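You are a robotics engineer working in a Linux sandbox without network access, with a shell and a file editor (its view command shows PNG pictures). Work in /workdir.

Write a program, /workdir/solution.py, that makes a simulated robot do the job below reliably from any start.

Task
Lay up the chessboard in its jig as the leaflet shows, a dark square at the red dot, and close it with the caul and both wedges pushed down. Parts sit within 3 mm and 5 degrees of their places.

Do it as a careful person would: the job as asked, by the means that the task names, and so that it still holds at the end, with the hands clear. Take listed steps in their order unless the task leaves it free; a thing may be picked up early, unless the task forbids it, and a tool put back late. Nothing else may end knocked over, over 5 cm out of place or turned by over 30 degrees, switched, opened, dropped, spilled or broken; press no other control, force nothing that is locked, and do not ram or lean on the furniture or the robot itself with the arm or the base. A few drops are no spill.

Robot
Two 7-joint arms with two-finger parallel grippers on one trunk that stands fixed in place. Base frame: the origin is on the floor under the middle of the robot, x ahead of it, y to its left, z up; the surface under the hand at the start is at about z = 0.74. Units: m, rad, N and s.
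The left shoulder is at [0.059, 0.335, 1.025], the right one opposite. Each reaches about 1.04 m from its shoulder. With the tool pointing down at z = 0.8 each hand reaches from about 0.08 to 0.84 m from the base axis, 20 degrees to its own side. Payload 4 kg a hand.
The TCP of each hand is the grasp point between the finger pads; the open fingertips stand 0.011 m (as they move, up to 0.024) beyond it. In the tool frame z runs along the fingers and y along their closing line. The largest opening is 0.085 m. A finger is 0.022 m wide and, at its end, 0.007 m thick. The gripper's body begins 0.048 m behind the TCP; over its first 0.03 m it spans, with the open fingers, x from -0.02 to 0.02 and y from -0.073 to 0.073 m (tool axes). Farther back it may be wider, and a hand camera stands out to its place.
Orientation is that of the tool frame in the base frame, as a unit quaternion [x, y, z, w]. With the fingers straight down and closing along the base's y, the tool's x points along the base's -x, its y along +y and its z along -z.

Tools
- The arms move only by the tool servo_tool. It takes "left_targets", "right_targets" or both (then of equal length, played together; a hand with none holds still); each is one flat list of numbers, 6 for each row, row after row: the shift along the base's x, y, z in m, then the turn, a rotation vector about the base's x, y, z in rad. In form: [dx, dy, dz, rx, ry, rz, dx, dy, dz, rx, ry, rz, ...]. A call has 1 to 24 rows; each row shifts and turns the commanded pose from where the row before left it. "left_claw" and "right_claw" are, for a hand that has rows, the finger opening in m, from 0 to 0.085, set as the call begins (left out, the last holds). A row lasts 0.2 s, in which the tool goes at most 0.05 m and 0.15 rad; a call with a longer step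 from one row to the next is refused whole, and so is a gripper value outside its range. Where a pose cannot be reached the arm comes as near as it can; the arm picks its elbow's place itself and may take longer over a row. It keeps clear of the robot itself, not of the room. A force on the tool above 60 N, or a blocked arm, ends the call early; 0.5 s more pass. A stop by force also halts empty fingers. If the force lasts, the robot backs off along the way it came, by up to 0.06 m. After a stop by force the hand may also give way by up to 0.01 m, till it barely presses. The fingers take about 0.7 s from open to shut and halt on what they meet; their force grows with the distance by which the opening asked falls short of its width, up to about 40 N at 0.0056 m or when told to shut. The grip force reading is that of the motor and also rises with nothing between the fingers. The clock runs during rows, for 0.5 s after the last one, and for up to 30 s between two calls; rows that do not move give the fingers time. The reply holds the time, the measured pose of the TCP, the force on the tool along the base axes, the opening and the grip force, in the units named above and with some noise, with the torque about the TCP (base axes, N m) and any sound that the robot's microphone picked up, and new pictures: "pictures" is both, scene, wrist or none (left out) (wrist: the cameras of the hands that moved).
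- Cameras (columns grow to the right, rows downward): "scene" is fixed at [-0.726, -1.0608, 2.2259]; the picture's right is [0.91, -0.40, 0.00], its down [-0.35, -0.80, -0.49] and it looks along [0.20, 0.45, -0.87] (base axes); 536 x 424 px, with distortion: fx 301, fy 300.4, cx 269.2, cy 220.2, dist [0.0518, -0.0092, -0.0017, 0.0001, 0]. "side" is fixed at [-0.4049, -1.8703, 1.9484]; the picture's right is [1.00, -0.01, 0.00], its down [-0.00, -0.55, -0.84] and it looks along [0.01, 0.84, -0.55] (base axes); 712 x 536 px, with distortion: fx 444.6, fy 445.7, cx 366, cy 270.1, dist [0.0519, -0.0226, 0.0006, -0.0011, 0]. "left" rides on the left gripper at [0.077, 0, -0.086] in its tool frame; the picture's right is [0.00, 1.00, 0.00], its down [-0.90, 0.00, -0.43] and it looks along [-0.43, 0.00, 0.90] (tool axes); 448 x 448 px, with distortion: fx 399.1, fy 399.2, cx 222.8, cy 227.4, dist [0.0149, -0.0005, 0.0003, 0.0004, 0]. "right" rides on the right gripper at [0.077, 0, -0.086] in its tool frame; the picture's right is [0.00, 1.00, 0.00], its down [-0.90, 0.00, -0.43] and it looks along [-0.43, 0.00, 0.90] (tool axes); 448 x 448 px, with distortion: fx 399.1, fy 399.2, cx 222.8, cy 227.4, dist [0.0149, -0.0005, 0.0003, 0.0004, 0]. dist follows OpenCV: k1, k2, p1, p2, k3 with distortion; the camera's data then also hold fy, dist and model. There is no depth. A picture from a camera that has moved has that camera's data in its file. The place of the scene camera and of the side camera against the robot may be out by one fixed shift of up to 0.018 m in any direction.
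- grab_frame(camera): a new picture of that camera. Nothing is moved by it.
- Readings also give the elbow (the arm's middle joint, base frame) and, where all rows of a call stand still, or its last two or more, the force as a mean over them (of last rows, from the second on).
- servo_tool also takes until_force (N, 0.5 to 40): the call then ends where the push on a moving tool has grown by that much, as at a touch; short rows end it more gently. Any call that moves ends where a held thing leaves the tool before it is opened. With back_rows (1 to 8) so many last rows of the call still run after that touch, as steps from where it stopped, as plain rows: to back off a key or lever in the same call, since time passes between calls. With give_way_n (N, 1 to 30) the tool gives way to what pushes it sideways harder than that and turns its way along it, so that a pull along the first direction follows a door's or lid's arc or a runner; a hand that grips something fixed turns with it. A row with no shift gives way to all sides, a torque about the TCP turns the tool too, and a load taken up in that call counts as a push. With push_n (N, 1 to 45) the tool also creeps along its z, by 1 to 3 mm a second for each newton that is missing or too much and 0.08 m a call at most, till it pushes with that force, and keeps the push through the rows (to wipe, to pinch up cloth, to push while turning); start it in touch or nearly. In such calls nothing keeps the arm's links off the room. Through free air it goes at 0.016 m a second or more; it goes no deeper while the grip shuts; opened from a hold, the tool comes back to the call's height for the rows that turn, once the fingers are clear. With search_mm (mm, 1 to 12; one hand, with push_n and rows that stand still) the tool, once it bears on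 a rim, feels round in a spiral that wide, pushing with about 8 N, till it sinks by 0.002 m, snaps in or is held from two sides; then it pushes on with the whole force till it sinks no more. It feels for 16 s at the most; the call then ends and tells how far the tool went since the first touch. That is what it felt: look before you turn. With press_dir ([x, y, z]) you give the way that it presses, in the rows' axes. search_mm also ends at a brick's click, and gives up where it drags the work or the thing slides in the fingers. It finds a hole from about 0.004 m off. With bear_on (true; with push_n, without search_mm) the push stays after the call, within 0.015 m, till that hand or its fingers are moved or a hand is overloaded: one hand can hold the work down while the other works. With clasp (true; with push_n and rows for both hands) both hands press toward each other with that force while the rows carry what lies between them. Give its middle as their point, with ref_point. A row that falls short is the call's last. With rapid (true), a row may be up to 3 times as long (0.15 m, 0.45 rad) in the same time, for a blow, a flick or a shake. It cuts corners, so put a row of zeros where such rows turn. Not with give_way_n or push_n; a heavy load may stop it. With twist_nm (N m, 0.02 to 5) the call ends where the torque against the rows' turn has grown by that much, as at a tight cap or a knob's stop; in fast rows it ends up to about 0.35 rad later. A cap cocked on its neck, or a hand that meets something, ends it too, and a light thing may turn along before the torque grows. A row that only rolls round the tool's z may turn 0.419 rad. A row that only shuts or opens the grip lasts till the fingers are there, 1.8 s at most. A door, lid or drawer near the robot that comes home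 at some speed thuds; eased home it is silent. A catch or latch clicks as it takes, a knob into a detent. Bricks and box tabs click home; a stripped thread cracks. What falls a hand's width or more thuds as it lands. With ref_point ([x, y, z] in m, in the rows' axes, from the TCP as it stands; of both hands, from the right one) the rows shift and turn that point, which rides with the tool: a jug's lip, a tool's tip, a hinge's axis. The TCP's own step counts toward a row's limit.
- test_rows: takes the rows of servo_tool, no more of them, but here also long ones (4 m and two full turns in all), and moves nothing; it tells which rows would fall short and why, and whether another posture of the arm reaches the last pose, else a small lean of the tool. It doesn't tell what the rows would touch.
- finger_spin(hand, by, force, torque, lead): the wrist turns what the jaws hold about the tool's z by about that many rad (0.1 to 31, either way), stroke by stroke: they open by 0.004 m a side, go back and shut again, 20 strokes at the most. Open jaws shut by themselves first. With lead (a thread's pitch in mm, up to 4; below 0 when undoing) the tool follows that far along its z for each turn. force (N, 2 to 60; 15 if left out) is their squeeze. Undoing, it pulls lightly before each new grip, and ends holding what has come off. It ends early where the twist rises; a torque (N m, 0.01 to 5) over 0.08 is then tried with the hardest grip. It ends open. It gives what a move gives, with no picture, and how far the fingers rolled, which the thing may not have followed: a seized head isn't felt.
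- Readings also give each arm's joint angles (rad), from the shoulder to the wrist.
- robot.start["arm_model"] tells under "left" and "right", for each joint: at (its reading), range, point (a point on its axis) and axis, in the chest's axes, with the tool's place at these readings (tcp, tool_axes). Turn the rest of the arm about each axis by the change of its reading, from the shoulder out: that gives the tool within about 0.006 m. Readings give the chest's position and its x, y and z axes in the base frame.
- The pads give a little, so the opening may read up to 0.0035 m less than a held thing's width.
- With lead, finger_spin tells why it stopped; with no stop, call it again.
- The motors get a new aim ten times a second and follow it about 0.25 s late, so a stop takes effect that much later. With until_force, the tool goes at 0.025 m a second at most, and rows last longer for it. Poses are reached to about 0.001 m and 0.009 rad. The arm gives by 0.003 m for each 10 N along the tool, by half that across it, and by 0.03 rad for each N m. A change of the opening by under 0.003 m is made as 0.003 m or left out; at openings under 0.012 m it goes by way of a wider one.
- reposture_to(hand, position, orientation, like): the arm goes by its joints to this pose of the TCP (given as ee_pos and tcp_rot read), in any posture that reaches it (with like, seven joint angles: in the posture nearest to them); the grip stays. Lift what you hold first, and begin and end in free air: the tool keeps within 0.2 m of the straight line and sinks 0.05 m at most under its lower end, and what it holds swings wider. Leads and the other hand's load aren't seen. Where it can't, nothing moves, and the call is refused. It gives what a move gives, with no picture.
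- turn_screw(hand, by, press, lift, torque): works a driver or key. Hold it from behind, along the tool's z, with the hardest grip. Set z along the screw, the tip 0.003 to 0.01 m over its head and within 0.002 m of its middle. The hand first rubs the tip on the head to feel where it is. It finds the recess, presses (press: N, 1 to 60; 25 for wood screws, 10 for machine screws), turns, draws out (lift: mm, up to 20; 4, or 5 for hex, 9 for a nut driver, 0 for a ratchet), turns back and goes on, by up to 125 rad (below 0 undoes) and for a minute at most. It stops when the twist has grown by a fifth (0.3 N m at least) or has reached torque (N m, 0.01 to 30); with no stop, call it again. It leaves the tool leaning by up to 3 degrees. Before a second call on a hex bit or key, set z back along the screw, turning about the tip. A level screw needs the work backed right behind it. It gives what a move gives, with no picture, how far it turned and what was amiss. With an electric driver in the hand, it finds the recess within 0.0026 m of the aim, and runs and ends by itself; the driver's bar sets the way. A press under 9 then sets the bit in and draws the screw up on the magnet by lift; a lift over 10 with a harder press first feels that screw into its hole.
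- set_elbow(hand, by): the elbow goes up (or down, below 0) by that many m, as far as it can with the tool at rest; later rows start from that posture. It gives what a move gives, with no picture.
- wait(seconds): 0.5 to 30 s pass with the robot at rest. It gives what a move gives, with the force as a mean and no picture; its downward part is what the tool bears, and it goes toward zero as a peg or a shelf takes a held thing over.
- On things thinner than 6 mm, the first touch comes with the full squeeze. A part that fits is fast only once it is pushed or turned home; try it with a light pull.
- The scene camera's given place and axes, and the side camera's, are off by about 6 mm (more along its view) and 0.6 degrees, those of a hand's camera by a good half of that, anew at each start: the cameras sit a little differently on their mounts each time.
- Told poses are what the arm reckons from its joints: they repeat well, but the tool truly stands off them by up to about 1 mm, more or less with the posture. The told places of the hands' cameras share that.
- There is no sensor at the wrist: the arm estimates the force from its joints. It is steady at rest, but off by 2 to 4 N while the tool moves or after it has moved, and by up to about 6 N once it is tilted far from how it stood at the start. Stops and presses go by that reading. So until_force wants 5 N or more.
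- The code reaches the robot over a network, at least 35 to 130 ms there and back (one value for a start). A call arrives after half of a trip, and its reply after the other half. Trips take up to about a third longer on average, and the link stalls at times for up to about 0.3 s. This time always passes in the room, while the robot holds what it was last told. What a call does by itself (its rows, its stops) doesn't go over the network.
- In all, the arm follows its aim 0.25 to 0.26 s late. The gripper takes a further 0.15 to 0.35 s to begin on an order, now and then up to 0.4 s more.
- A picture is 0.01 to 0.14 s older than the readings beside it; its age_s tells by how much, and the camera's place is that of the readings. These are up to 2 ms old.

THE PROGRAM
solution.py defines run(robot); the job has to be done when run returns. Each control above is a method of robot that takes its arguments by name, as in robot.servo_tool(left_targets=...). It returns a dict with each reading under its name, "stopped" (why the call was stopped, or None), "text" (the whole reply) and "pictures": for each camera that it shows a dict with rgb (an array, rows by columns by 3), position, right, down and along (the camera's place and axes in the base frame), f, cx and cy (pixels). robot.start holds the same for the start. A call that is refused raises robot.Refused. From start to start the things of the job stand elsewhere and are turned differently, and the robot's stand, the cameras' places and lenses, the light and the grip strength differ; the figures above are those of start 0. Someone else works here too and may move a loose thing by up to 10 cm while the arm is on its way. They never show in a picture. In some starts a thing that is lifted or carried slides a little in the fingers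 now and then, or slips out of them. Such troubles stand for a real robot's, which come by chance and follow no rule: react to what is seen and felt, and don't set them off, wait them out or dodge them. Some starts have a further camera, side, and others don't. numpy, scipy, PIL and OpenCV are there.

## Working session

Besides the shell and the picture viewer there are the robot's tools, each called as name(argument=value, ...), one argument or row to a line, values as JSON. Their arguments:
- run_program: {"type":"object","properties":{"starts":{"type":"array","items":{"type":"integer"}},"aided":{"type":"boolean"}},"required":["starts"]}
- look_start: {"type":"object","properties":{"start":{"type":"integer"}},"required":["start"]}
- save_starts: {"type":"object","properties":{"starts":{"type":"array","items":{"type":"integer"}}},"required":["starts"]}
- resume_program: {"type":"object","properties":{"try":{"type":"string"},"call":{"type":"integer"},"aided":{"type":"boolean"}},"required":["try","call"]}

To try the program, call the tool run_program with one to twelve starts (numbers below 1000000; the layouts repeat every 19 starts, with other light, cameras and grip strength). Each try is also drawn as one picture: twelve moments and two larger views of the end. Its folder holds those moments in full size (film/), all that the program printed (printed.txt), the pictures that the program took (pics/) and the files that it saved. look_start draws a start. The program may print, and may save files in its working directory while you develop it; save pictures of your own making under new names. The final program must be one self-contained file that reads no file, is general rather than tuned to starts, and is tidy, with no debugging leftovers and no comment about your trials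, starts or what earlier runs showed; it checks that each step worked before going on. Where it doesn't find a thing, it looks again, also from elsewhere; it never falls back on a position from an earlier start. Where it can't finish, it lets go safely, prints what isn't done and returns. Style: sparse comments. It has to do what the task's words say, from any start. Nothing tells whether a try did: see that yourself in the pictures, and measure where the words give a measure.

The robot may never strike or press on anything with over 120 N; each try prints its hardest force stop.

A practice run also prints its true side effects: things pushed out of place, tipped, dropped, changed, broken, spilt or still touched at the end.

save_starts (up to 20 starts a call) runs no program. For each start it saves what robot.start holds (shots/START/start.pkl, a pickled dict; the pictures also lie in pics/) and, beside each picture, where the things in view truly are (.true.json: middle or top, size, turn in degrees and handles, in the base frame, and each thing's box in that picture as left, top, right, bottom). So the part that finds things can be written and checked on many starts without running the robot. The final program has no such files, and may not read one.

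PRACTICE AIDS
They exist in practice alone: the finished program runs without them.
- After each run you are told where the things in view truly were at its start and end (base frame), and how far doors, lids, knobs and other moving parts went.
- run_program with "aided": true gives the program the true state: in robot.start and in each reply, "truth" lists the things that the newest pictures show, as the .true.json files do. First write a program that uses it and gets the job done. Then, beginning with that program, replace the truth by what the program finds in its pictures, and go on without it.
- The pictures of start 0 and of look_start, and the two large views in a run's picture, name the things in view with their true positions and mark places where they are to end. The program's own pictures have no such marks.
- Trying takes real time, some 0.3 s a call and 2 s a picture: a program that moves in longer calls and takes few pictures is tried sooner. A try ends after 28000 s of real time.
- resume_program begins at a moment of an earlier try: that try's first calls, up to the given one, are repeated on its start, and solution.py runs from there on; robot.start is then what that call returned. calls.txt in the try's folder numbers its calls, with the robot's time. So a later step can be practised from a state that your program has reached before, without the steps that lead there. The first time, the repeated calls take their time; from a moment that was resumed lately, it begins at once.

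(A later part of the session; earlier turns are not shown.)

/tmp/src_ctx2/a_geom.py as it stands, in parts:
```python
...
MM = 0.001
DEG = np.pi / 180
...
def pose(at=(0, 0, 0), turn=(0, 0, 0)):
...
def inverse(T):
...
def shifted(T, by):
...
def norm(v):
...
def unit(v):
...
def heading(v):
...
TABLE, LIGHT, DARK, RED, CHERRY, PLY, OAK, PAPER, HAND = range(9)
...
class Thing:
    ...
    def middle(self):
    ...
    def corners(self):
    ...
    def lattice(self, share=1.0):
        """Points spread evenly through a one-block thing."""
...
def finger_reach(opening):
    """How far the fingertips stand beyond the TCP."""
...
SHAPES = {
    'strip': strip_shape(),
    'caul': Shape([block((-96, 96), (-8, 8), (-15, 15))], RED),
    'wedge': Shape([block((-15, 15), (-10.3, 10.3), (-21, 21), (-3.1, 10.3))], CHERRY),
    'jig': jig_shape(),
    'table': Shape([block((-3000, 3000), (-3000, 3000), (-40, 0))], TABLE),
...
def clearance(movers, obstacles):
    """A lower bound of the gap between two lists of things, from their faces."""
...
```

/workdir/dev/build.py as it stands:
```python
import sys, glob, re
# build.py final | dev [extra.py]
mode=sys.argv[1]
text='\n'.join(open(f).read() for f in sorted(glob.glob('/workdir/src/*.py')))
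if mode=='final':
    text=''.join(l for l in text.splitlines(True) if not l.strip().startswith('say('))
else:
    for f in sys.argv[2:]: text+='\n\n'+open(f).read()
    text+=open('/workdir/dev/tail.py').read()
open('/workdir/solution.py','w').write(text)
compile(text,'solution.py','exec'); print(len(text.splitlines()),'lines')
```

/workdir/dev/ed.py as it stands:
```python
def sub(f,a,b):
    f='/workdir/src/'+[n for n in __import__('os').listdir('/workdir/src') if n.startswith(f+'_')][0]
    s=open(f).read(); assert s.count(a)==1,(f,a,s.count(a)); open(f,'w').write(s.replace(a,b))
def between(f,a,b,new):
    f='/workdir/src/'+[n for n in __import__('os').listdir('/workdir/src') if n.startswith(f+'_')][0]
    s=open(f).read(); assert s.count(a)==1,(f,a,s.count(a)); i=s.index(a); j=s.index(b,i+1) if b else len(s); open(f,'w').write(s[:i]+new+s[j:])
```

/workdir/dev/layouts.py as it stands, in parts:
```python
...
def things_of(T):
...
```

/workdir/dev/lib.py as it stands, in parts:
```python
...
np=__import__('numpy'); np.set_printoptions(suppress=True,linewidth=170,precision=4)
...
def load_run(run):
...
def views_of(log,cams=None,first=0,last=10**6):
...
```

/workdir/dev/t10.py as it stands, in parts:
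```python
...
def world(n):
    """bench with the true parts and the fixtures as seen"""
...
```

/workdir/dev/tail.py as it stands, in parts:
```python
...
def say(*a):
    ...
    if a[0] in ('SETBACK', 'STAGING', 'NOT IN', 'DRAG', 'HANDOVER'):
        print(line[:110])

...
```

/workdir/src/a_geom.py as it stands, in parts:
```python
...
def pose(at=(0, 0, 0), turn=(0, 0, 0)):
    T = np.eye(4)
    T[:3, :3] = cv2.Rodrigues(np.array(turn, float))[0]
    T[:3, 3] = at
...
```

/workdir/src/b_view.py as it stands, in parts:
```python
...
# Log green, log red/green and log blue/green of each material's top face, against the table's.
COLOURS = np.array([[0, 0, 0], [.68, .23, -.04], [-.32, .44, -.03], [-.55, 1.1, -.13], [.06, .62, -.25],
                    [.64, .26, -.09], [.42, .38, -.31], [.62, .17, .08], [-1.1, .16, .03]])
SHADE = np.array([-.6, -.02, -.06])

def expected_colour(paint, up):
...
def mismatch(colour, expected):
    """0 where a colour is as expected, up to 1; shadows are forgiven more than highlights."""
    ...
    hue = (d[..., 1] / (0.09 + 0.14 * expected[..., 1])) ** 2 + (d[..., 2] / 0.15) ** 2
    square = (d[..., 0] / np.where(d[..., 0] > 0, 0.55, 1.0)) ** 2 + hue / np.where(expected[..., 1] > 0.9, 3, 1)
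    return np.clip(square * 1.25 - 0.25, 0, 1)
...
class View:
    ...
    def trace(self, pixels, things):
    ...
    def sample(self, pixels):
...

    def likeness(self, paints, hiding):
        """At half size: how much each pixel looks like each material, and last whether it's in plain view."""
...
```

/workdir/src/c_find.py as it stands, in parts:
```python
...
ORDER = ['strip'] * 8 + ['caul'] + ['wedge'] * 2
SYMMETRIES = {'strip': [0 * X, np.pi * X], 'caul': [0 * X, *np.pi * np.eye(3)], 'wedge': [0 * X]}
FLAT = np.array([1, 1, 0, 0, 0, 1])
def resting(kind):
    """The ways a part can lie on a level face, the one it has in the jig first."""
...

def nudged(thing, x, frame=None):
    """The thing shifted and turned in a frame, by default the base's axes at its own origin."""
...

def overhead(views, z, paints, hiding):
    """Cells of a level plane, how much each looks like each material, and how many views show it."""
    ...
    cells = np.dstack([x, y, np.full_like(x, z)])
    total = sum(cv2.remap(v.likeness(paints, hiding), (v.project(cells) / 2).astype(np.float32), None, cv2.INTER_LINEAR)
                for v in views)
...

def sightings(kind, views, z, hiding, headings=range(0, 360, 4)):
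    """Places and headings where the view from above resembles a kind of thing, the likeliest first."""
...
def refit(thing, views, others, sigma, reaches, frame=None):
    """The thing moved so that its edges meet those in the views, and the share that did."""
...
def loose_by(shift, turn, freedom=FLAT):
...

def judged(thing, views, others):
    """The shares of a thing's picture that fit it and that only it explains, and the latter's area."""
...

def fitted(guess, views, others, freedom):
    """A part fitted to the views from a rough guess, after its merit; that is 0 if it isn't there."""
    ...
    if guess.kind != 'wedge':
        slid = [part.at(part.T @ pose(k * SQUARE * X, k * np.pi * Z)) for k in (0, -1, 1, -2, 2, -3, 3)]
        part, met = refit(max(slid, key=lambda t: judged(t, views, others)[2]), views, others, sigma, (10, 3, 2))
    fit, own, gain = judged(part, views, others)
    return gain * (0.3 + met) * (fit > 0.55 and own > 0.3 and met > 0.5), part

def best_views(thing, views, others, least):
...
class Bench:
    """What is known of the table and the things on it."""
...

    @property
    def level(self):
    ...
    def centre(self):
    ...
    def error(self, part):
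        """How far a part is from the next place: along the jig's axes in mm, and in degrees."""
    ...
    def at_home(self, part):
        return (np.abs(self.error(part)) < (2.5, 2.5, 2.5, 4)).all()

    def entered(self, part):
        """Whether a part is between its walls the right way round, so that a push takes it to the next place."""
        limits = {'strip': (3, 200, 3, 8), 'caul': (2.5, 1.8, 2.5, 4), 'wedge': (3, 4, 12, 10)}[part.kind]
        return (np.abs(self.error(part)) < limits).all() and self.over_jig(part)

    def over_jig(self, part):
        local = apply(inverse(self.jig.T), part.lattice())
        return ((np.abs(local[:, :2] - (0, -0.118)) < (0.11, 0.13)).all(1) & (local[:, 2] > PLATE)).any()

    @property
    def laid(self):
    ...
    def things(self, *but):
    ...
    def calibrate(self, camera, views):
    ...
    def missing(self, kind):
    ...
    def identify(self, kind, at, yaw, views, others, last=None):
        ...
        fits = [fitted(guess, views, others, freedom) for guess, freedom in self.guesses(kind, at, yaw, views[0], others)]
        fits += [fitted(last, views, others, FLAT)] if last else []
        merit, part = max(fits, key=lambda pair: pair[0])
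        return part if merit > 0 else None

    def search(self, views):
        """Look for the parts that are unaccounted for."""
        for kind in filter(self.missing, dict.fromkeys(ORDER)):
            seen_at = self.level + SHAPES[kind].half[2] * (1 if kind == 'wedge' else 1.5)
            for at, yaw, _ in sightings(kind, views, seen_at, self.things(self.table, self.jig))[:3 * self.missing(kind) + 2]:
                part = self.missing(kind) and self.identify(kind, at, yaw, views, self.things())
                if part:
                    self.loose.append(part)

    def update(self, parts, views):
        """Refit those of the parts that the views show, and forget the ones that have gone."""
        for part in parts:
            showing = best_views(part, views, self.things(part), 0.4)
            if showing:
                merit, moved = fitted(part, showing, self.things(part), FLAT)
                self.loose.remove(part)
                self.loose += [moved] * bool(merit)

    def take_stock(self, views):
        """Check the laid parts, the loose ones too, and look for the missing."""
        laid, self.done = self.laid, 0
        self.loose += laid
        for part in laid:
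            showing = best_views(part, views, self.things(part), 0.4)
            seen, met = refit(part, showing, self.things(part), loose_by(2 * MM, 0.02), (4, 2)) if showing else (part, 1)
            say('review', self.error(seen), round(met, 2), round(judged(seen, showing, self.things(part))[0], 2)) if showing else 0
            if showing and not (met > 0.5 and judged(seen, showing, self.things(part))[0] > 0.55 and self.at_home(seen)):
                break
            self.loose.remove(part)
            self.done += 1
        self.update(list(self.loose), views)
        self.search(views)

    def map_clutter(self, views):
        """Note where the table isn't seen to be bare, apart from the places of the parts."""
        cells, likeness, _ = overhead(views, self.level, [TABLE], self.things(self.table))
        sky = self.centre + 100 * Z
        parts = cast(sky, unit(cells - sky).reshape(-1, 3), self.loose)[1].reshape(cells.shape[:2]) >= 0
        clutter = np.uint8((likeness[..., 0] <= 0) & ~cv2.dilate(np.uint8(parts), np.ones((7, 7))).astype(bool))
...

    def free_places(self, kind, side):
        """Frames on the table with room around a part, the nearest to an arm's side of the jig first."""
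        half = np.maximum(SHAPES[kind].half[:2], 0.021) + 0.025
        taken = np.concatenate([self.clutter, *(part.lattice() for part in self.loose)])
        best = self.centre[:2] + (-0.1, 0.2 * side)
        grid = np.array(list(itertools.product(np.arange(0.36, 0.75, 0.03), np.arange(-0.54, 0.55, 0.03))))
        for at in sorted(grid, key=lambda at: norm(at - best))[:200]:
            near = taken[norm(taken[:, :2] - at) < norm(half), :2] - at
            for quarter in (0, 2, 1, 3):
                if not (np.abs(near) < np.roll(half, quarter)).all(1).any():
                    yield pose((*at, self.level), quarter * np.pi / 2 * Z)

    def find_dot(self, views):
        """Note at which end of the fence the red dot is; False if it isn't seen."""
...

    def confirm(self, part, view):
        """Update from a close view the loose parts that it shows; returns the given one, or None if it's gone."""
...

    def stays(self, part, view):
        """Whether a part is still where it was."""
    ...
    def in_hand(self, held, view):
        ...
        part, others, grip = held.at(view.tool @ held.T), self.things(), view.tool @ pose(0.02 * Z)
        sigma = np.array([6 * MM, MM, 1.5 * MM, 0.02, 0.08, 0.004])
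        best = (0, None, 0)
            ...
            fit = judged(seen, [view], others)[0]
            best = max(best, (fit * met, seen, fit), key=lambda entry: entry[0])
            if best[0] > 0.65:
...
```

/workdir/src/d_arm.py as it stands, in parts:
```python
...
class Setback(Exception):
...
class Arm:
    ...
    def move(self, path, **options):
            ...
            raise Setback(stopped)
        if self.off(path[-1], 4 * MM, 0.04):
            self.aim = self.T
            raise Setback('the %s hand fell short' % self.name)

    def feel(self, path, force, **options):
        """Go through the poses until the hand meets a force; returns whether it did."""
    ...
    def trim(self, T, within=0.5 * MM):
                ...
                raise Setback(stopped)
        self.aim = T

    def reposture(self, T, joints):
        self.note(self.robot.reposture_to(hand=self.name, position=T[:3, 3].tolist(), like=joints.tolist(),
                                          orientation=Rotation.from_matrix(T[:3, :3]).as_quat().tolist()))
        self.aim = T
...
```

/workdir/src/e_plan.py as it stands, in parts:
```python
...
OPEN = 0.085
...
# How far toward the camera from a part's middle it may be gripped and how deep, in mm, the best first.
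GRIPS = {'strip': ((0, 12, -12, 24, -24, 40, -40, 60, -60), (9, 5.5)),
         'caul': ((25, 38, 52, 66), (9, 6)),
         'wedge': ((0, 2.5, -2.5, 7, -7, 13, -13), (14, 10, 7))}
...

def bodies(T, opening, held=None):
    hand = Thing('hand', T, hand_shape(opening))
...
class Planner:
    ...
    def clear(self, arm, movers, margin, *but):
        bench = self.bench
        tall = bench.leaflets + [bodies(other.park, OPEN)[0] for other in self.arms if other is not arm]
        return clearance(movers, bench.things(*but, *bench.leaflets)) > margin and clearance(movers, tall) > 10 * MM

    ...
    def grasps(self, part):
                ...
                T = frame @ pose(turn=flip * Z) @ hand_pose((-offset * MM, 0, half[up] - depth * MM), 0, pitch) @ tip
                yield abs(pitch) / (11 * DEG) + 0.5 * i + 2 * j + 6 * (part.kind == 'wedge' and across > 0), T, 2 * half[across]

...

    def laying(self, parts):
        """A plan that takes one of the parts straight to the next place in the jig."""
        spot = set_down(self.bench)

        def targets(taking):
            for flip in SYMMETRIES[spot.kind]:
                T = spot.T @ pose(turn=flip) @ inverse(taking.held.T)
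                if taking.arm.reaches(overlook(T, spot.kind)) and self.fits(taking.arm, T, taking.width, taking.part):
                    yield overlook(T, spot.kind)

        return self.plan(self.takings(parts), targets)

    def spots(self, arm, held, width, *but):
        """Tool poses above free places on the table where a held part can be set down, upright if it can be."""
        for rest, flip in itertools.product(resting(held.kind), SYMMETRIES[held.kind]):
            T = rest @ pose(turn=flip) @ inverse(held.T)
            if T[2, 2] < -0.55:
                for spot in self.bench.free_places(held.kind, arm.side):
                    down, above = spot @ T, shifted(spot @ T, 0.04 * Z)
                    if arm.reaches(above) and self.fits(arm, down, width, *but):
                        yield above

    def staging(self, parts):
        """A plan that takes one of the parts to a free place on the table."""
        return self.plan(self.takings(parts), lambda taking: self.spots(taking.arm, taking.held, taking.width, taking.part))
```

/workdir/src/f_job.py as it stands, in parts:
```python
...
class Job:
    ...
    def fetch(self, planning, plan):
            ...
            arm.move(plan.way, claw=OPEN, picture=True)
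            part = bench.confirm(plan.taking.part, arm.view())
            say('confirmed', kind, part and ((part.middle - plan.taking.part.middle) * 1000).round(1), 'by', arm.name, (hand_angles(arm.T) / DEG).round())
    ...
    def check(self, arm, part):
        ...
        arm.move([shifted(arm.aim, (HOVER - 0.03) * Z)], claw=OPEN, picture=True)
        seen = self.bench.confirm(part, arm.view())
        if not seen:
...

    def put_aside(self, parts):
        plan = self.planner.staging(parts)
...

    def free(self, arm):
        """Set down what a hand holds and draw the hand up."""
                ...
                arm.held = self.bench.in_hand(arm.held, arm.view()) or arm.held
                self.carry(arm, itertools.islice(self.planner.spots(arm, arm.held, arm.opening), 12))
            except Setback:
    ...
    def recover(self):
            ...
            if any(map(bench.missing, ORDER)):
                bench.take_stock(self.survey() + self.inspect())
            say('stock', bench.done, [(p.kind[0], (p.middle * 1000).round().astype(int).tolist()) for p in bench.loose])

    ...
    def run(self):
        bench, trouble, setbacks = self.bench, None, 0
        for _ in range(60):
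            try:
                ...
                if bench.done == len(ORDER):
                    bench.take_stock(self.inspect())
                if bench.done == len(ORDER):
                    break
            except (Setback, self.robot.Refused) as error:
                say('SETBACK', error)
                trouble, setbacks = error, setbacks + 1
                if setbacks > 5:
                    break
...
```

View /workdir/view/b.png

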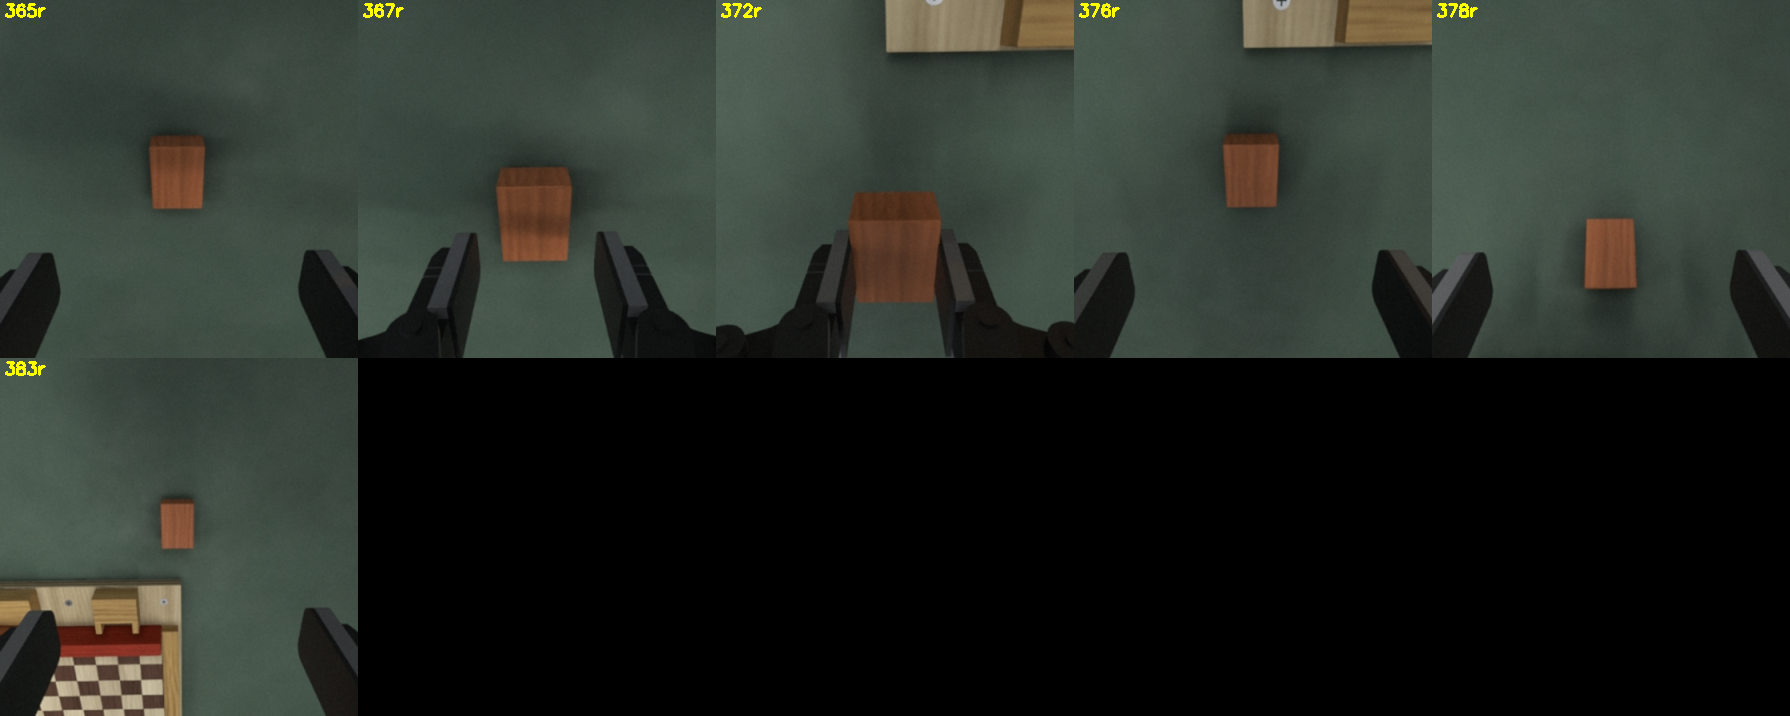

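View /workdir/view/a.png

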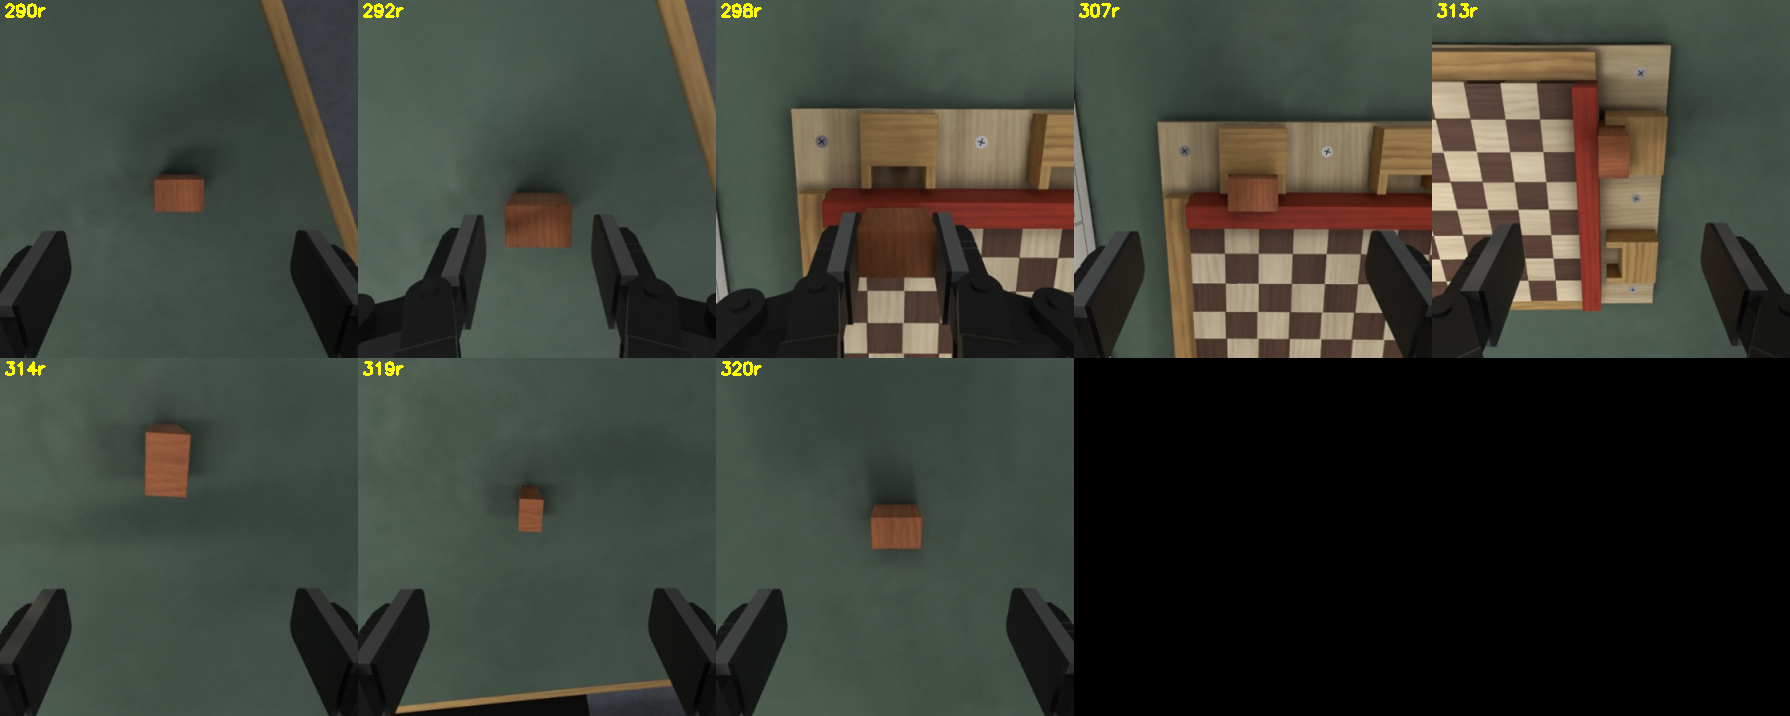

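```bash
cd /workdir; cat > dev/cs2.py <<'E'
exec(open('/workdir/dev/layouts.py').read().split("if __name__")[0])
def say(*a): pass
import re
rows=[]
for ri,run in enumerate(sorted(glob.glob('/workdir/runs/01[45]*'))):
    log=load_run(run); V,cams=views_of(log,first=1,last=400)
    p=[float(x) for x in re.search(r'calibrated left \S+ \[(.*?)\]',open(run+'/said.txt').read()).group(1).split()]
    b=Bench(); b.jig=Thing('jig',pose(p))
    for h in cams: b.calibrate(cams[h],[v for v in V.values() if v.arm==h and int(v.name[:-1])<=22])
    for v in list(V.values())[16:]:
        T=[t for t in log[int(v.name[:-1])][2].get('truth',[]) if t['name']!='leaflet']
        if any(t.get('tilt',0)>1 for t in T): continue
        th=[b.table,b.jig]+things_of(T)
        px=np.dstack(np.meshgrid(*[np.arange(6.,442,4)]*2)); sh=px.shape[:2]
        _,own,paint,up=v.trace(px.reshape(-1,2),th)
        code=(paint*100+np.round(up*3)+own*1000+5000).reshape(sh).astype(np.float32); k=np.ones((3,3))
        ok=((cv2.dilate(code,k)==cv2.erode(code,k)).ravel())&(own>=0)
        c=v.sample(px.reshape(-1,2))
        R=np.c_[np.full(len(c),ri*2+(v.arm=='left')),paint,up,c][ok]
        rows.append(R[np.random.rand(len(R))<np.where(np.isin(R[:,1],(RED,CHERRY)),1,0.05)])
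np.save('/tmp/cs2.npy',np.concatenate(rows))
E
python dev/cs2.py; cat > /tmp/t.py <<'E'
exec(open('/workdir/dev/lib.py').read())
R=np.load('/tmp/cs2.npy')
for m,n in enumerate('TABLE LIGHT DARK RED CHERRY PLY OAK'.split()):
    r=R[R[:,1]==m]; d=r[:,3]-COLOURS[m,0]; print(n,COLOURS[m],'top pct',np.percentile(d[r[:,2]>.8],[1,5,50,95,99]).round(2),'side',np.percentile(d[r[:,2]<.5],[1,5,50,95,99]).round(2) if (r[:,2]<.5).any() else '')
    s=''
    for lo in np.arange(-2.0,.4,.4):
        k=(d>lo)&(d<=lo+.4)
        if k.sum()>100: q=np.percentile(r[k,4:],[16,50,84],axis=0); s+=' |%.1f: %.2f~%.2f %.2f~%.2f'%(lo+.2,q[1,0],(q[2,0]-q[0,0])/2,q[1,1],(q[2,1]-q[0,1])/2)
    print(s)
E
python /tmp/t.py
```

```text
TABLE [0. 0. 0.] top pct [-0.52 -0.28  0.02  0.24  0.67] side 
 |-1.0: 0.15~0.12 -0.01~0.04 |-0.6: 0.03~0.08 0.00~0.02 |-0.2: 0.00~0.02 0.00~0.01 |0.2: -0.00~0.02 -0.00~0.01
LIGHT [ 0.68  0.23 -0.04] top pct [-0.63 -0.29  0.04  0.2   0.27] side [-0.93 -0.82 -0.57 -0.3  -0.07]
 |-1.0: 0.40~0.10 -0.05~0.04 |-0.6: 0.23~0.02 -0.06~0.03 |-0.2: 0.24~0.01 -0.05~0.01 |0.2: 0.24~0.01 -0.04~0.01
DARK [-0.32  0.44 -0.03] top pct [-0.56 -0.32  0.03  0.22  0.35] side [-0.98 -0.92 -0.63 -0.27  0.07]
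 |-0.6: 0.45~0.04 -0.06~0.05 |-0.2: 0.44~0.02 -0.04~0.02 |0.2: 0.43~0.02 -0.02~0.02
RED [-0.55  1.1  -0.13] top pct [-0.78 -0.41 -0.01  0.18  0.26] side [-0.92 -0.77 -0.51 -0.33 -0.22]
 |-1.0: 1.25~0.05 -0.30~0.10 |-0.6: 1.17~0.05 -0.28~0.07 |-0.2: 1.13~0.06 -0.15~0.05 |0.2: 1.08~0.05 -0.10~0.04
CHERRY [ 0.06  0.62 -0.25] top pct [-0.82 -0.57 -0.17  0.09  0.19] side [-0.99 -0.79 -0.51 -0.37 -0.32]
 |-1.0: 0.66~0.04 -0.38~0.05 |-0.6: 0.63~0.03 -0.31~0.05 |-0.2: 0.64~0.01 -0.25~0.03 |0.2: 0.64~0.02 -0.26~0.03
PLY [ 0.64  0.26 -0.09] top pct [-0.64 -0.4  -0.05  0.09  0.15] side [-1.26 -1.16 -0.81 -0.48 -0.13]
 |-1.0: 0.29~0.04 -0.14~0.04 |-0.6: 0.28~0.02 -0.12~0.02 |-0.2: 0.27~0.01 -0.11~0.01 |0.2: 0.26~0.01 -0.10~0.01
OAK [ 0.42  0.38 -0.31] top pct [-0.62 -0.29 -0.01  0.17  0.25] side [-0.98 -0.81 -0.46 -0.23 -0.15]
 |-1.0: 0.51~0.42 -0.29~0.31 |-0.6: 0.45~0.04 -0.41~0.07 |-0.2: 0.39~0.01 -0.31~0.02 |0.2: 0.38~0.01 -0.31~0.02
```

```bash
cd /workdir; python - <<'E'
exec(open('/workdir/dev/ed.py').read())
# colours
sub('b','[-.55, 1.1, -.13], [.06, .62, -.25]','[-.55, 1.12, -.16], [-.05, .63, -.26]')
sub('b','SHADE = np.array([-.6, -.02, -.06])','SHADE = np.array([-.55, .01, -.06])')
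sub('b','np.where(d[..., 0] > 0, 0.55, 1.0)','np.where(d[..., 0] > 0, 0.55, 1.4)')
between('b','    def likeness(self','    def judge','''    def likeness(self, paints, known):
        """At half size: how much more each pixel looks like each material than like the known things; last, whether it's shown."""
        pixels = np.dstack(np.meshgrid(*(np.arange(0.0, n, 2) for n in self.size)))
        _, owner, paint, up = (a.reshape(pixels.shape[:2]) for a in self.trace(pixels.reshape(-1, 2), known))
        colour, shown = self.colour[::2, ::2], (owner < 0) | np.isin(paint, (LIGHT, DARK, RED, CHERRY))
        unexplained = mismatch(colour, expected_colour(paint, up))
        costs = [mismatch(colour, COLOURS[paint]) for paint in paints]
        alike = [np.where(owner < 0, 0.5 - cost, (unexplained - cost) / 2) for cost in costs]
        return (np.dstack([*alike, shown]) * shown[..., None]).astype(np.float32)

''')
sub('c','def overhead(views, z, paints, hiding):','def overhead(views, z, paints, known):')
sub('c','v.likeness(paints, hiding)','v.likeness(paints, known)')
sub('c','def sightings(kind, views, z, hiding, ','def sightings(kind, views, z, known, ')
sub('c','overhead(views, z, paints, hiding)','overhead(views, z, paints, known)')
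sub('c','own > 0.3','own > 0.2')
between('c','    def entered(self, part):','    @property','''    def entered(self, part):
        """Whether a part is between its walls the right way round, so that a push takes it to the next place."""
        limits = {'strip': (3, 200, 3, 8), 'caul': (2.5, 1.8, 3, 4), 'wedge': (3, 4, 12, 10)}[part.kind]
        return (np.abs(self.error(part)) < limits).all()

    def perched(self, part):
        """Whether a part lies on something other than the table."""
        return np.sort(part.corners[0, :, 2])[:4].mean() > self.level + 3 * MM

''')
sub('c','(2.5, 2.5, 2.5, 4)','(2.5, 2.5, 3, 4)')
sub('c','''def nudged(''','''def upright(part):
    """Whether a part has the side up that it has in the jig."""
    return max((part.T @ pose(turn=flip))[2, 2] for flip in SYMMETRIES[part.kind]) > 0.7


def nudged(''')
sub('c','''        merit, part = max(fits, key=lambda pair: pair[0])
        return part if merit > 0 else None
''','''        fits = [(merit * (clearance([part], others) > -4 * MM), part) for merit, part in fits if merit]
        if last:
            merit, part = fitted(last, views, others, FLAT, slides=[0])
            fits.append((1.15 * merit, part))
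        merit, part = max(fits, key=lambda pair: pair[0], default=(0, None))
        return part if merit else None
''')
sub('c',"        fits += [fitted(last, views, others, FLAT)] if last else []\n","")
sub('c','def fitted(guess, views, others, freedom):','def fitted(guess, views, others, freedom, slides=(0, -1, 1, -2, 2, -3, 3)):')
sub('c','for k in (0, -1, 1, -2, 2, -3, 3)]','for k in slides]')
between('c','    def search(self, views):','    def map_clutter','''    def search(self, views):
        """Look for the parts that are unaccounted for, at the height of the table and of the board."""
        for kind, lift in itertools.product(dict.fromkeys(ORDER), (0, 0.03)):
            if views and self.missing(kind):
                seen_at = self.level + lift + SHAPES[kind].half[2] * (1 if kind == 'wedge' else 1.5)
                for at, yaw, _ in sightings(kind, views, seen_at, self.things(self.table, self.jig))[:3 * self.missing(kind) + 2]:
                    part = self.missing(kind) and self.identify(kind, at, yaw, views, self.things())
                    if part:
                        self.loose.append(part)

    def update(self, parts, views):
        """Forget those of the parts whose places the views show to be empty."""
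        for part in parts:
            showing = best_views(part, views, self.things(part), 0.5)
            if showing and judged(part, showing, self.things(part))[0] < 0.5:
                self.loose.remove(part)

    def review(self, views):
        """Count the parts as laid only up to the first that isn't seen in its place."""
        laid, self.done = self.laid, 0
        self.loose += laid
        for part in laid:
            others = self.things(part)
            showing = best_views(part, views, others, 0.15)
            if showing:
                seen, met = refit(part, showing, others, loose_by(2 * MM, 0.02), (6, 3, 2))
                say('review', self.error(seen), round(met, 2), round(judged(seen, showing, others)[0], 2))
                if met + judged(seen, showing, others)[0] < 1.1 or not self.at_home(seen):
                    part.T = seen.T
                    break
            self.loose.remove(part)
            self.done += 1

    def take_stock(self, views):
        self.update(list(self.loose), views)
        self.search(views)

''')
between('c','    def confirm(self','    def stays','''    def confirm(self, part, views):
        """Update a part and its neighbours from close views; returns the part, or None if it's gone."""
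        self.update([other for other in self.loose if other is not part], views)
        self.loose.remove(part)
        found = self.identify(part.kind, part.middle, heading(part.T[:3, 0]), views, self.things(), part)
        self.loose += [found] * bool(found)
        self.search(views)
        return found

''')
sub('c','np.array([6 * MM, MM, 1.5 * MM, 0.02, 0.08, 0.004])',"np.array([2 * MM, MM, 2.5 * MM, 0.02, 0.02 if held.kind == 'wedge' else 0.08, 0.004])")
sub('c','best = max(best, (fit * met, seen, fit), key=lambda entry: entry[0])','best = max(best, (fit * met * (0.8 if slide or sink or swing else 1), seen, fit), key=lambda entry: entry[0])')
sub('c','''        cells, likeness, _ = overhead(views, self.level, [TABLE], self.things(self.table))''','''        cells, likeness, _ = overhead(views, self.level, [TABLE], self.things(self.table))''')

# arm
sub('d','''        if self.off(path[-1], 4 * MM, 0.04):
            self.aim = self.T
            raise Setback('the %s hand fell short' % self.name)

    def feel''','''        self.arrive(path[-1])

    def arrive(self, T):
        if self.off(T, 3.5 * MM, 0.035) and not self.off(T, 10 * MM, 0.1):
            self.trim(T, 1.5 * MM)
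        if self.off(T, 3.5 * MM, 0.035):
            self.aim = self.T
            raise Setback('the %s hand fell short' % self.name)

    def feel''')
sub('d','''        self.aim = T
        if self.reply['stopped'] or self.off(T, 4 * MM, 0.04):
            self.aim = self.T
            raise Setback(self.reply['stopped'] or 'the %s hand fell short' % self.name)
''','''        self.aim = self.T if self.reply['stopped'] else T
        self.arrive(T)
''')

# planner
sub('e',"(9, 5.5)),","(13, 9, 5.5)),")
sub('e',"(9, 6)),","(10, 6.5)),")
sub('e',"0.5 * i + 2 * j +","0.5 * i + j * j +")
sub('e',"[bodies(other.park, OPEN)[0] for other in self.arms if other is not arm]","[bodies(other.park, OPEN)[0] for other in self.arms if other is not arm]\n        tall += [body for other in self.arms if other is not arm and other.held for body in bodies(other.aim, other.opening, other.held)]")
between('e','    def laying(self',None,'''    def laying(self, parts):
        """A plan that takes one of the parts straight to the next place in the jig."""
        spot = set_down(self.bench)

        def targets(taking):
            for flip in SYMMETRIES[spot.kind] if spot.kind != 'wedge' or taking.width > 0.025 else []:
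                T = spot.T @ pose(turn=flip) @ inverse(taking.held.T)
                if taking.arm.reaches(overlook(T, spot.kind)) and self.fits(taking.arm, T, taking.width, taking.part):
                    yield overlook(T, spot.kind)

        return self.plan(self.takings(filter(upright, parts)), targets)

    def spots(self, arm, held, width, places, rests, *but):
        """Tool poses above those of the places where a held part can be set down in one of the rests."""
        for rest, flip in itertools.product(rests, SYMMETRIES[held.kind]):
            T = rest @ pose(turn=flip) @ inverse(held.T)
            lowest = bodies(T, width + RELEASE)[0].corners[..., 2].min()
            for place in places if T[2, 2] < -0.55 and lowest > MM else []:
                above = shifted(place @ T, 0.04 * Z)
                if arm.reaches(above) and self.fits(arm, place @ T, width, *but):
                    yield above

    def staging(self, parts, rests):
        """A plan that takes one of the parts to a free place on the table and leaves it in one of the rests."""
        places = {arm: self.bench.free_places(parts[0].kind, arm.side) for arm in self.arms}
        return self.plan(self.takings(parts), lambda t: self.spots(t.arm, t.held, t.width, places[t.arm], rests, t.part))

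    def passing(self, parts):
        """A plan that holds out a long part, by one end and rolled aside, for the other hand to take."""
        def targets(taking):
            other, = set(self.arms) - {taking.arm}
            pitch = np.arcsin(taking.held.T[2, 0] * -np.sign(taking.held.T[0, 0]))
            for x, yaw in itertools.product((0.45, 0.52), (0, np.pi)) if taking.held.T[0, 3] < -0.03 else []:
                T = pose((x, 0, self.bench.level + 0.085), -taking.arm.side * np.pi / 4 * X) @ hand_pose((0, 0, 0), yaw, pitch)
                if taking.arm.reaches(T) and other.reaches(counter_grip(taking.held.at(T @ taking.held.T), T, other)[0]):
                    yield T

        return self.plan(self.takings(parts), targets)
''')
sub('e','''def bodies(T''','''def counter_grip(part, tool, arm):
    """Where an arm takes over a part that another holds at the tool pose: by the far end and the other faces; and the width."""
    along = part.T[:3, 0] * np.sign((part.middle - tool[:3, 3]) @ part.T[:3, 0])
    back = tool[:3, 1] * np.sign(tool[2, 1])
    T = np.eye(4)
    T[:3, :3] = np.transpose([along, np.cross(along, back), -back])
    _, half_width, half_depth = np.abs(T[:3, :3].T @ part.T[:3, :3]) @ part.shape.half
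    T[:3, 3] = part.middle + 0.05 * along + (half_depth - 12 * MM + finger_reach(2 * half_width)) * back
    return T, 2 * half_width


def bodies(T''')
sub('e',"counter_grip(taking.held.at(T @ taking.held.T), T, other)","counter_grip(taking.held.at(T @ taking.held.T), T)")
sub('e',"def counter_grip(part, tool, arm):","def counter_grip(part, tool):")
sub('e','''    T = np.eye(4)
    T[:3, :3] = np.transpose([along, np.cross(along, back), -back])''','''    back = unit(back - along * (back @ along))
    T = np.eye(4)
    T[:3, :3] = np.transpose([along, np.cross(along, back), -back])''')
between('c','    def free_places','    def find_dot','''    def free_places(self, kind, side):
        """Frames on the table with room around a part, the nearest to an arm's side of the jig first."""
        half = SHAPES[kind].half[:2] + (0.05 if kind == 'wedge' else 0.025)
        taken = np.concatenate([self.clutter, *(part.lattice() for part in self.loose)])[:, :2]
        best = self.centre[:2] + (-0.1, 0.2 * side)
        grid = np.array(list(itertools.product(np.arange(0.36, 0.75, 0.03), np.arange(-0.54, 0.55, 0.03))))
        places = [pose((*at, self.level), quarter * np.pi / 2 * Z) for at in sorted(grid, key=lambda at: norm(at - best))
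                  for quarter in range(4) if (np.abs(taken - at) > np.roll(half, quarter)).any(1).all()]
        return places[:40]

''')

# job
sub('f','bench.confirm(plan.taking.part, arm.view())','bench.confirm(plan.taking.part, [arm.view()])')
sub('f','self.bench.confirm(part, arm.view())','self.bench.confirm(part, [arm.view()])')
between('f','    def put_aside','    def free(self','''    def set_aside(self, arm):
        """Carry what a hand holds to a free place on the table."""
        kind = arm.held.kind
        spots = self.planner.spots(arm, arm.held, arm.opening, self.bench.free_places(kind, arm.side), list(resting(kind)))
        self.carry(arm, itertools.islice(spots, 24))

    def hand_over(self, giver):
        """Pass the held part to the other hand, which takes it by its other two faces; returns that arm."""
        taker, = set(self.arms) - {giver}
        giver.held = self.bench.in_hand(giver.held, giver.view()) or giver.held
        part = giver.load
        T, width = counter_grip(part, giver.T)
        if not self.travel(taker, [T @ pose(-0.06 * Z)], width + 0.024):
            raise Setback('the hands cannot meet')
        taker.move([T], until_force=10)
        taker.grip(0)
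        if abs(taker.opening - width) > 3.5 * MM:
            raise Setback('the grip missed the %s' % part.kind)
        taker.held, giver.held = part.at(inverse(taker.T) @ part.T), None
        giver.grip(giver.opening + 0.024)
        giver.move([giver.aim @ pose(-0.06 * Z)])
        self.travel(giver, [giver.park])
        return taker

    def restage(self, part):
        """Put a part where and how it can be taken to the jig, or else a step nearer to that."""
        rests = list(resting(part.kind))
        plannings = [functools.partial(self.planner.staging, rests=rests[:1]), functools.partial(self.planner.staging, rests=rests[1:])]
        if part.kind != 'wedge' and not upright(part):
            plannings[0] = self.planner.passing
        for planning in plannings:
            plan = planning([part])
            if plan:
                say('STAGING', part.kind, part.middle, plannings.index(planning), upright(part), plan.goal[:3, 3])
                arm = self.fetch(planning, plan)
                if planning == self.planner.passing:
                    arm = self.hand_over(arm)
                    self.set_aside(arm)
                self.lower(arm)
                return self.let_go(arm)
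        raise Setback('no way to take the %s was found' % part.kind)

    def study(self, part):
        """Look closely, from three sides, at a part that lies in an unusual way."""
        arm = min(self.arms, key=lambda arm: norm(arm.shoulder - part.middle))
        yaws = hand_angles(arm.aim)[0] + np.array([0, 2, -2])
        part = self.bench.confirm(part, [view for yaw in yaws for view in self.look_at(arm, part.middle, 0.22, [yaw])])
        say('studied', part and (part.kind, part.middle, part.T[2, :3]))
        if not part:
            raise Setback('a part is not where it seemed to be')
        return part

    def lay(self, parts):
        """Lay one of the parts in the jig and return it, or else clear the way for that."""
        bench, kind = self.bench, parts[0].kind
        odd = sorted(filter(bench.perched, bench.loose), key=lambda part: -part.middle[2])
        plan = not odd and self.planner.laying(parts)
        if not plan:
            part = (odd or parts)[0]
            if odd or not upright(part):
                part = self.study(part)
                plan = part.kind == kind and len(odd) < 2 and self.planner.laying([part])
            if not plan:
                self.restage(part)
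                return None
        arm = self.fetch(self.planner.laying, plan)
        self.insert(arm)
        part = self.let_go(arm)
        if not bench.entered(part):
            raise Setback('the %s did not go in' % kind)
        return part

    def advance(self):
        """Take the next step toward having one more part in its place."""
        bench, kind = self.bench, ORDER[self.bench.done]
        parts = [part for part in bench.loose if part.kind == kind]
        if not parts:
            raise Setback('no %s was found' % kind)
        part = max(filter(bench.entered, parts), key=lambda part: bench.error(part)[1], default=None) or self.lay(parts)
        if not part:
            return
        if kind == 'wedge' or not bench.at_home(part):
            part = self.drive_home(part)
        if not bench.at_home(part):
            raise Setback('the %s is not in its place' % kind)
        bench.loose.remove(part)
        bench.done += 1

''')
sub('f',"self.carry(arm, itertools.islice(self.planner.spots(arm, arm.held, arm.opening), 12))","self.set_aside(arm)")
sub('f','''                bench.take_stock(self.survey() + self.inspect())
''','''                bench.take_stock(self.inspect())
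            if any(map(bench.missing, ORDER)):
                bench.take_stock(self.survey())
''')
sub('f','''                    bench.take_stock(self.inspect())
                if bench.done == len''','''                    bench.review(self.inspect())
                if bench.done == len''')
sub('f','if setbacks > 5:','if setbacks > 25:')
sub('f','for _ in range(60):','for _ in range(50):')
E
cat > dev/x_drop.py <<'E'
# dev only: let parts fall on purpose to exercise the recovery
_follow = Arm.follow
DROP = {'left': 5, 'p': {'strip': 0.35, 'caul': 0.7, 'wedge': 0.4}}
def follow(self, path, step=0.041, turn=0.14, **options):
    rng = DROP.setdefault('rng', np.random.default_rng(int(abs(self.robot.start['left_ee_pos'][0]) * 1e4) + SEED))
    if self.held and len(path) > 3 and DROP['left'] and rng.random() < DROP['p'][self.held.kind]:
        DROP['left'] -= 1
        rows = [row for A, B in zip([self.aim, *path], path) for row in rows_between(A, B, step, turn)]
        k = int(len(rows) * rng.uniform(0.3, 1.0) ** 0.6) - 2
        self.servo(rows[:max(k, 2)])
        self.servo(rows[max(k, 2):][:4] + [np.zeros(6)], claw=0.06)
        self.grip(0)
        self.aim = self.T
        return 'DROPPED ' + self.held.kind
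    return _follow(self, path, step, turn, **options)
Arm.follow = follow
SEED = 0
E
python dev/build.py dev dev/x_drop.py
cat > dev/t11.py <<'E'
exec(open('/workdir/dev/t10.py').read().split("if __name__")[0])
# planner feasibility for toppled parts
b,arms,P=world(0); V,cams=views_of(load_run('007_start19'),first=1); b.map_clutter(list(V.values()))
print(len(b.clutter)); rng=np.random.default_rng(0)
b.loose=[p for p in b.loose if p.kind!='strip']
for kind in ('wedge','caul','strip'):
  for k,rest in list(enumerate(resting(kind)))[1:]:
    out=[]
    for trial in range(5):
        part=Thing(kind,pose((rng.uniform(.42,.72),rng.uniform(-.45,-.3) if kind!='caul' else rng.uniform(.2,.3),.74),rng.uniform(0,7)*Z)@rest)
        keep=b.loose; b.loose=[part]; t0=time.time(); rests=list(resting(kind))
        plan=P.staging([part],rests[:1]) if kind=='wedge' else P.passing([part]); tag=''
        if not plan: plan=P.staging([part],rests[1:]); tag='2nd '
        out.append(tag+('%s %s>%s'%(plan.taking.arm.name[0],(hand_angles(plan.taking.T)/DEG).round().astype(int)[1:],(hand_angles(plan.goal)/DEG).round().astype(int)[1:]) if plan else 'NONE')+' %.1fs'%(time.time()-t0)); b.loose=keep
    print(kind,k,out,flush=True)
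E
python dev/t11.py
```

```text
1543 linesTraceback (most recent call last):
  File "/workdir/dev/t11.py", line 1, in <module>
    exec(open('/workdir/dev/t10.py').read().split("if __name__")[0])
    ~~~~^^^^^^^^^^^^^^^^^^^^^^^^^^^^^^^^^^^^^^^^^^^^^^^^^^^^^^^^^^^^
  File "<string>", line 1
    exec(open('/workdir/dev/layouts.py').read().split("
                                                      ^
SyntaxError: unterminated string literal (detected at line 1)
```

```bash
cd /workdir; sed -i '1s/.*/exec(open("\/workdir\/dev\/t10.py").read().split("\\nif __name__")[0])/' dev/t11.py; python dev/t11.py
```

```text
8717
wedge 1 ['r [35  0]>[-45   0] 1.6s', 'r [35  0]>[-45   0] 1.7s', 'r [-35   0]>[45  0] 1.6s', 'r [35  0]>[-45   0] 2.0s', 'r [-35   0]>[45  0] 1.9s']
wedge 2 ['r [45  0]>[-45   0] 1.5s', 'r [-45   0]>[45  0] 1.5s', 'r [45  0]>[-45   0] 1.4s', 'r [-45   0]>[45  0] 1.3s', '2nd r [0 0]>[0 0] 3.2s']
wedge 3 ['r [-45   0]>[45  0] 1.8s', '2nd r [0 0]>[0 0] 3.2s', 'r [-45   0]>[45  0] 1.6s', 'r [45  0]>[-45   0] 1.7s', '2nd r [0 0]>[0 0] 3.4s']
wedge 4 ['r [-45   0]>[45  0] 1.4s', 'r [45  0]>[-45   0] 1.3s', 'r [45  0]>[-45   0] 1.4s', '2nd r [0 0]>[0 0] 2.9s', '2nd r [0 0]>[0 0] 3.0s']
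wedge 5 ['2nd r [0 0]>[0 0] 3.8s', '2nd r [0 0]>[0 0] 3.7s', '2nd r [0 0]>[0 0] 4.0s', '2nd r [0 0]>[0 0] 3.2s', '2nd r [0 0]>[0 0] 2.7s']
caul 1 ['l [0 0]>[  0 -45] 0.1s', 'l [0 0]>[  0 -45] 0.1s', 'l [0 0]>[  0 -45] 0.1s', 'l [0 0]>[  0 -45] 0.1s', 'l [0 0]>[  0 -45] 0.1s']
strip 1 ['r [0 0]>[ 0 45] 0.1s', 'r [0 0]>[ 0 45] 0.1s', 'r [0 0]>[ 0 45] 0.1s', 'r [0 0]>[ 0 45] 0.1s', 'r [0 0]>[ 0 45] 0.1s']
```

```bash
cd /workdir; python - <<'E'
exec(open('/workdir/dev/ed.py').read())
sub('f','''        plannings = [functools.partial(self.planner.staging, rests=rests[:1]), functools.partial(self.planner.staging, rests=rests[1:])]
''','''        plannings = [functools.partial(self.planner.staging, rests=some) for some in (rests[:1], rests[1:3], rests[3:])]
''')
E
sed -i "s/print(line\[:110\])/print(line[:90])/" dev/tail.py; python dev/build.py dev dev/x_drop.py
```

```text
1543 lines
```

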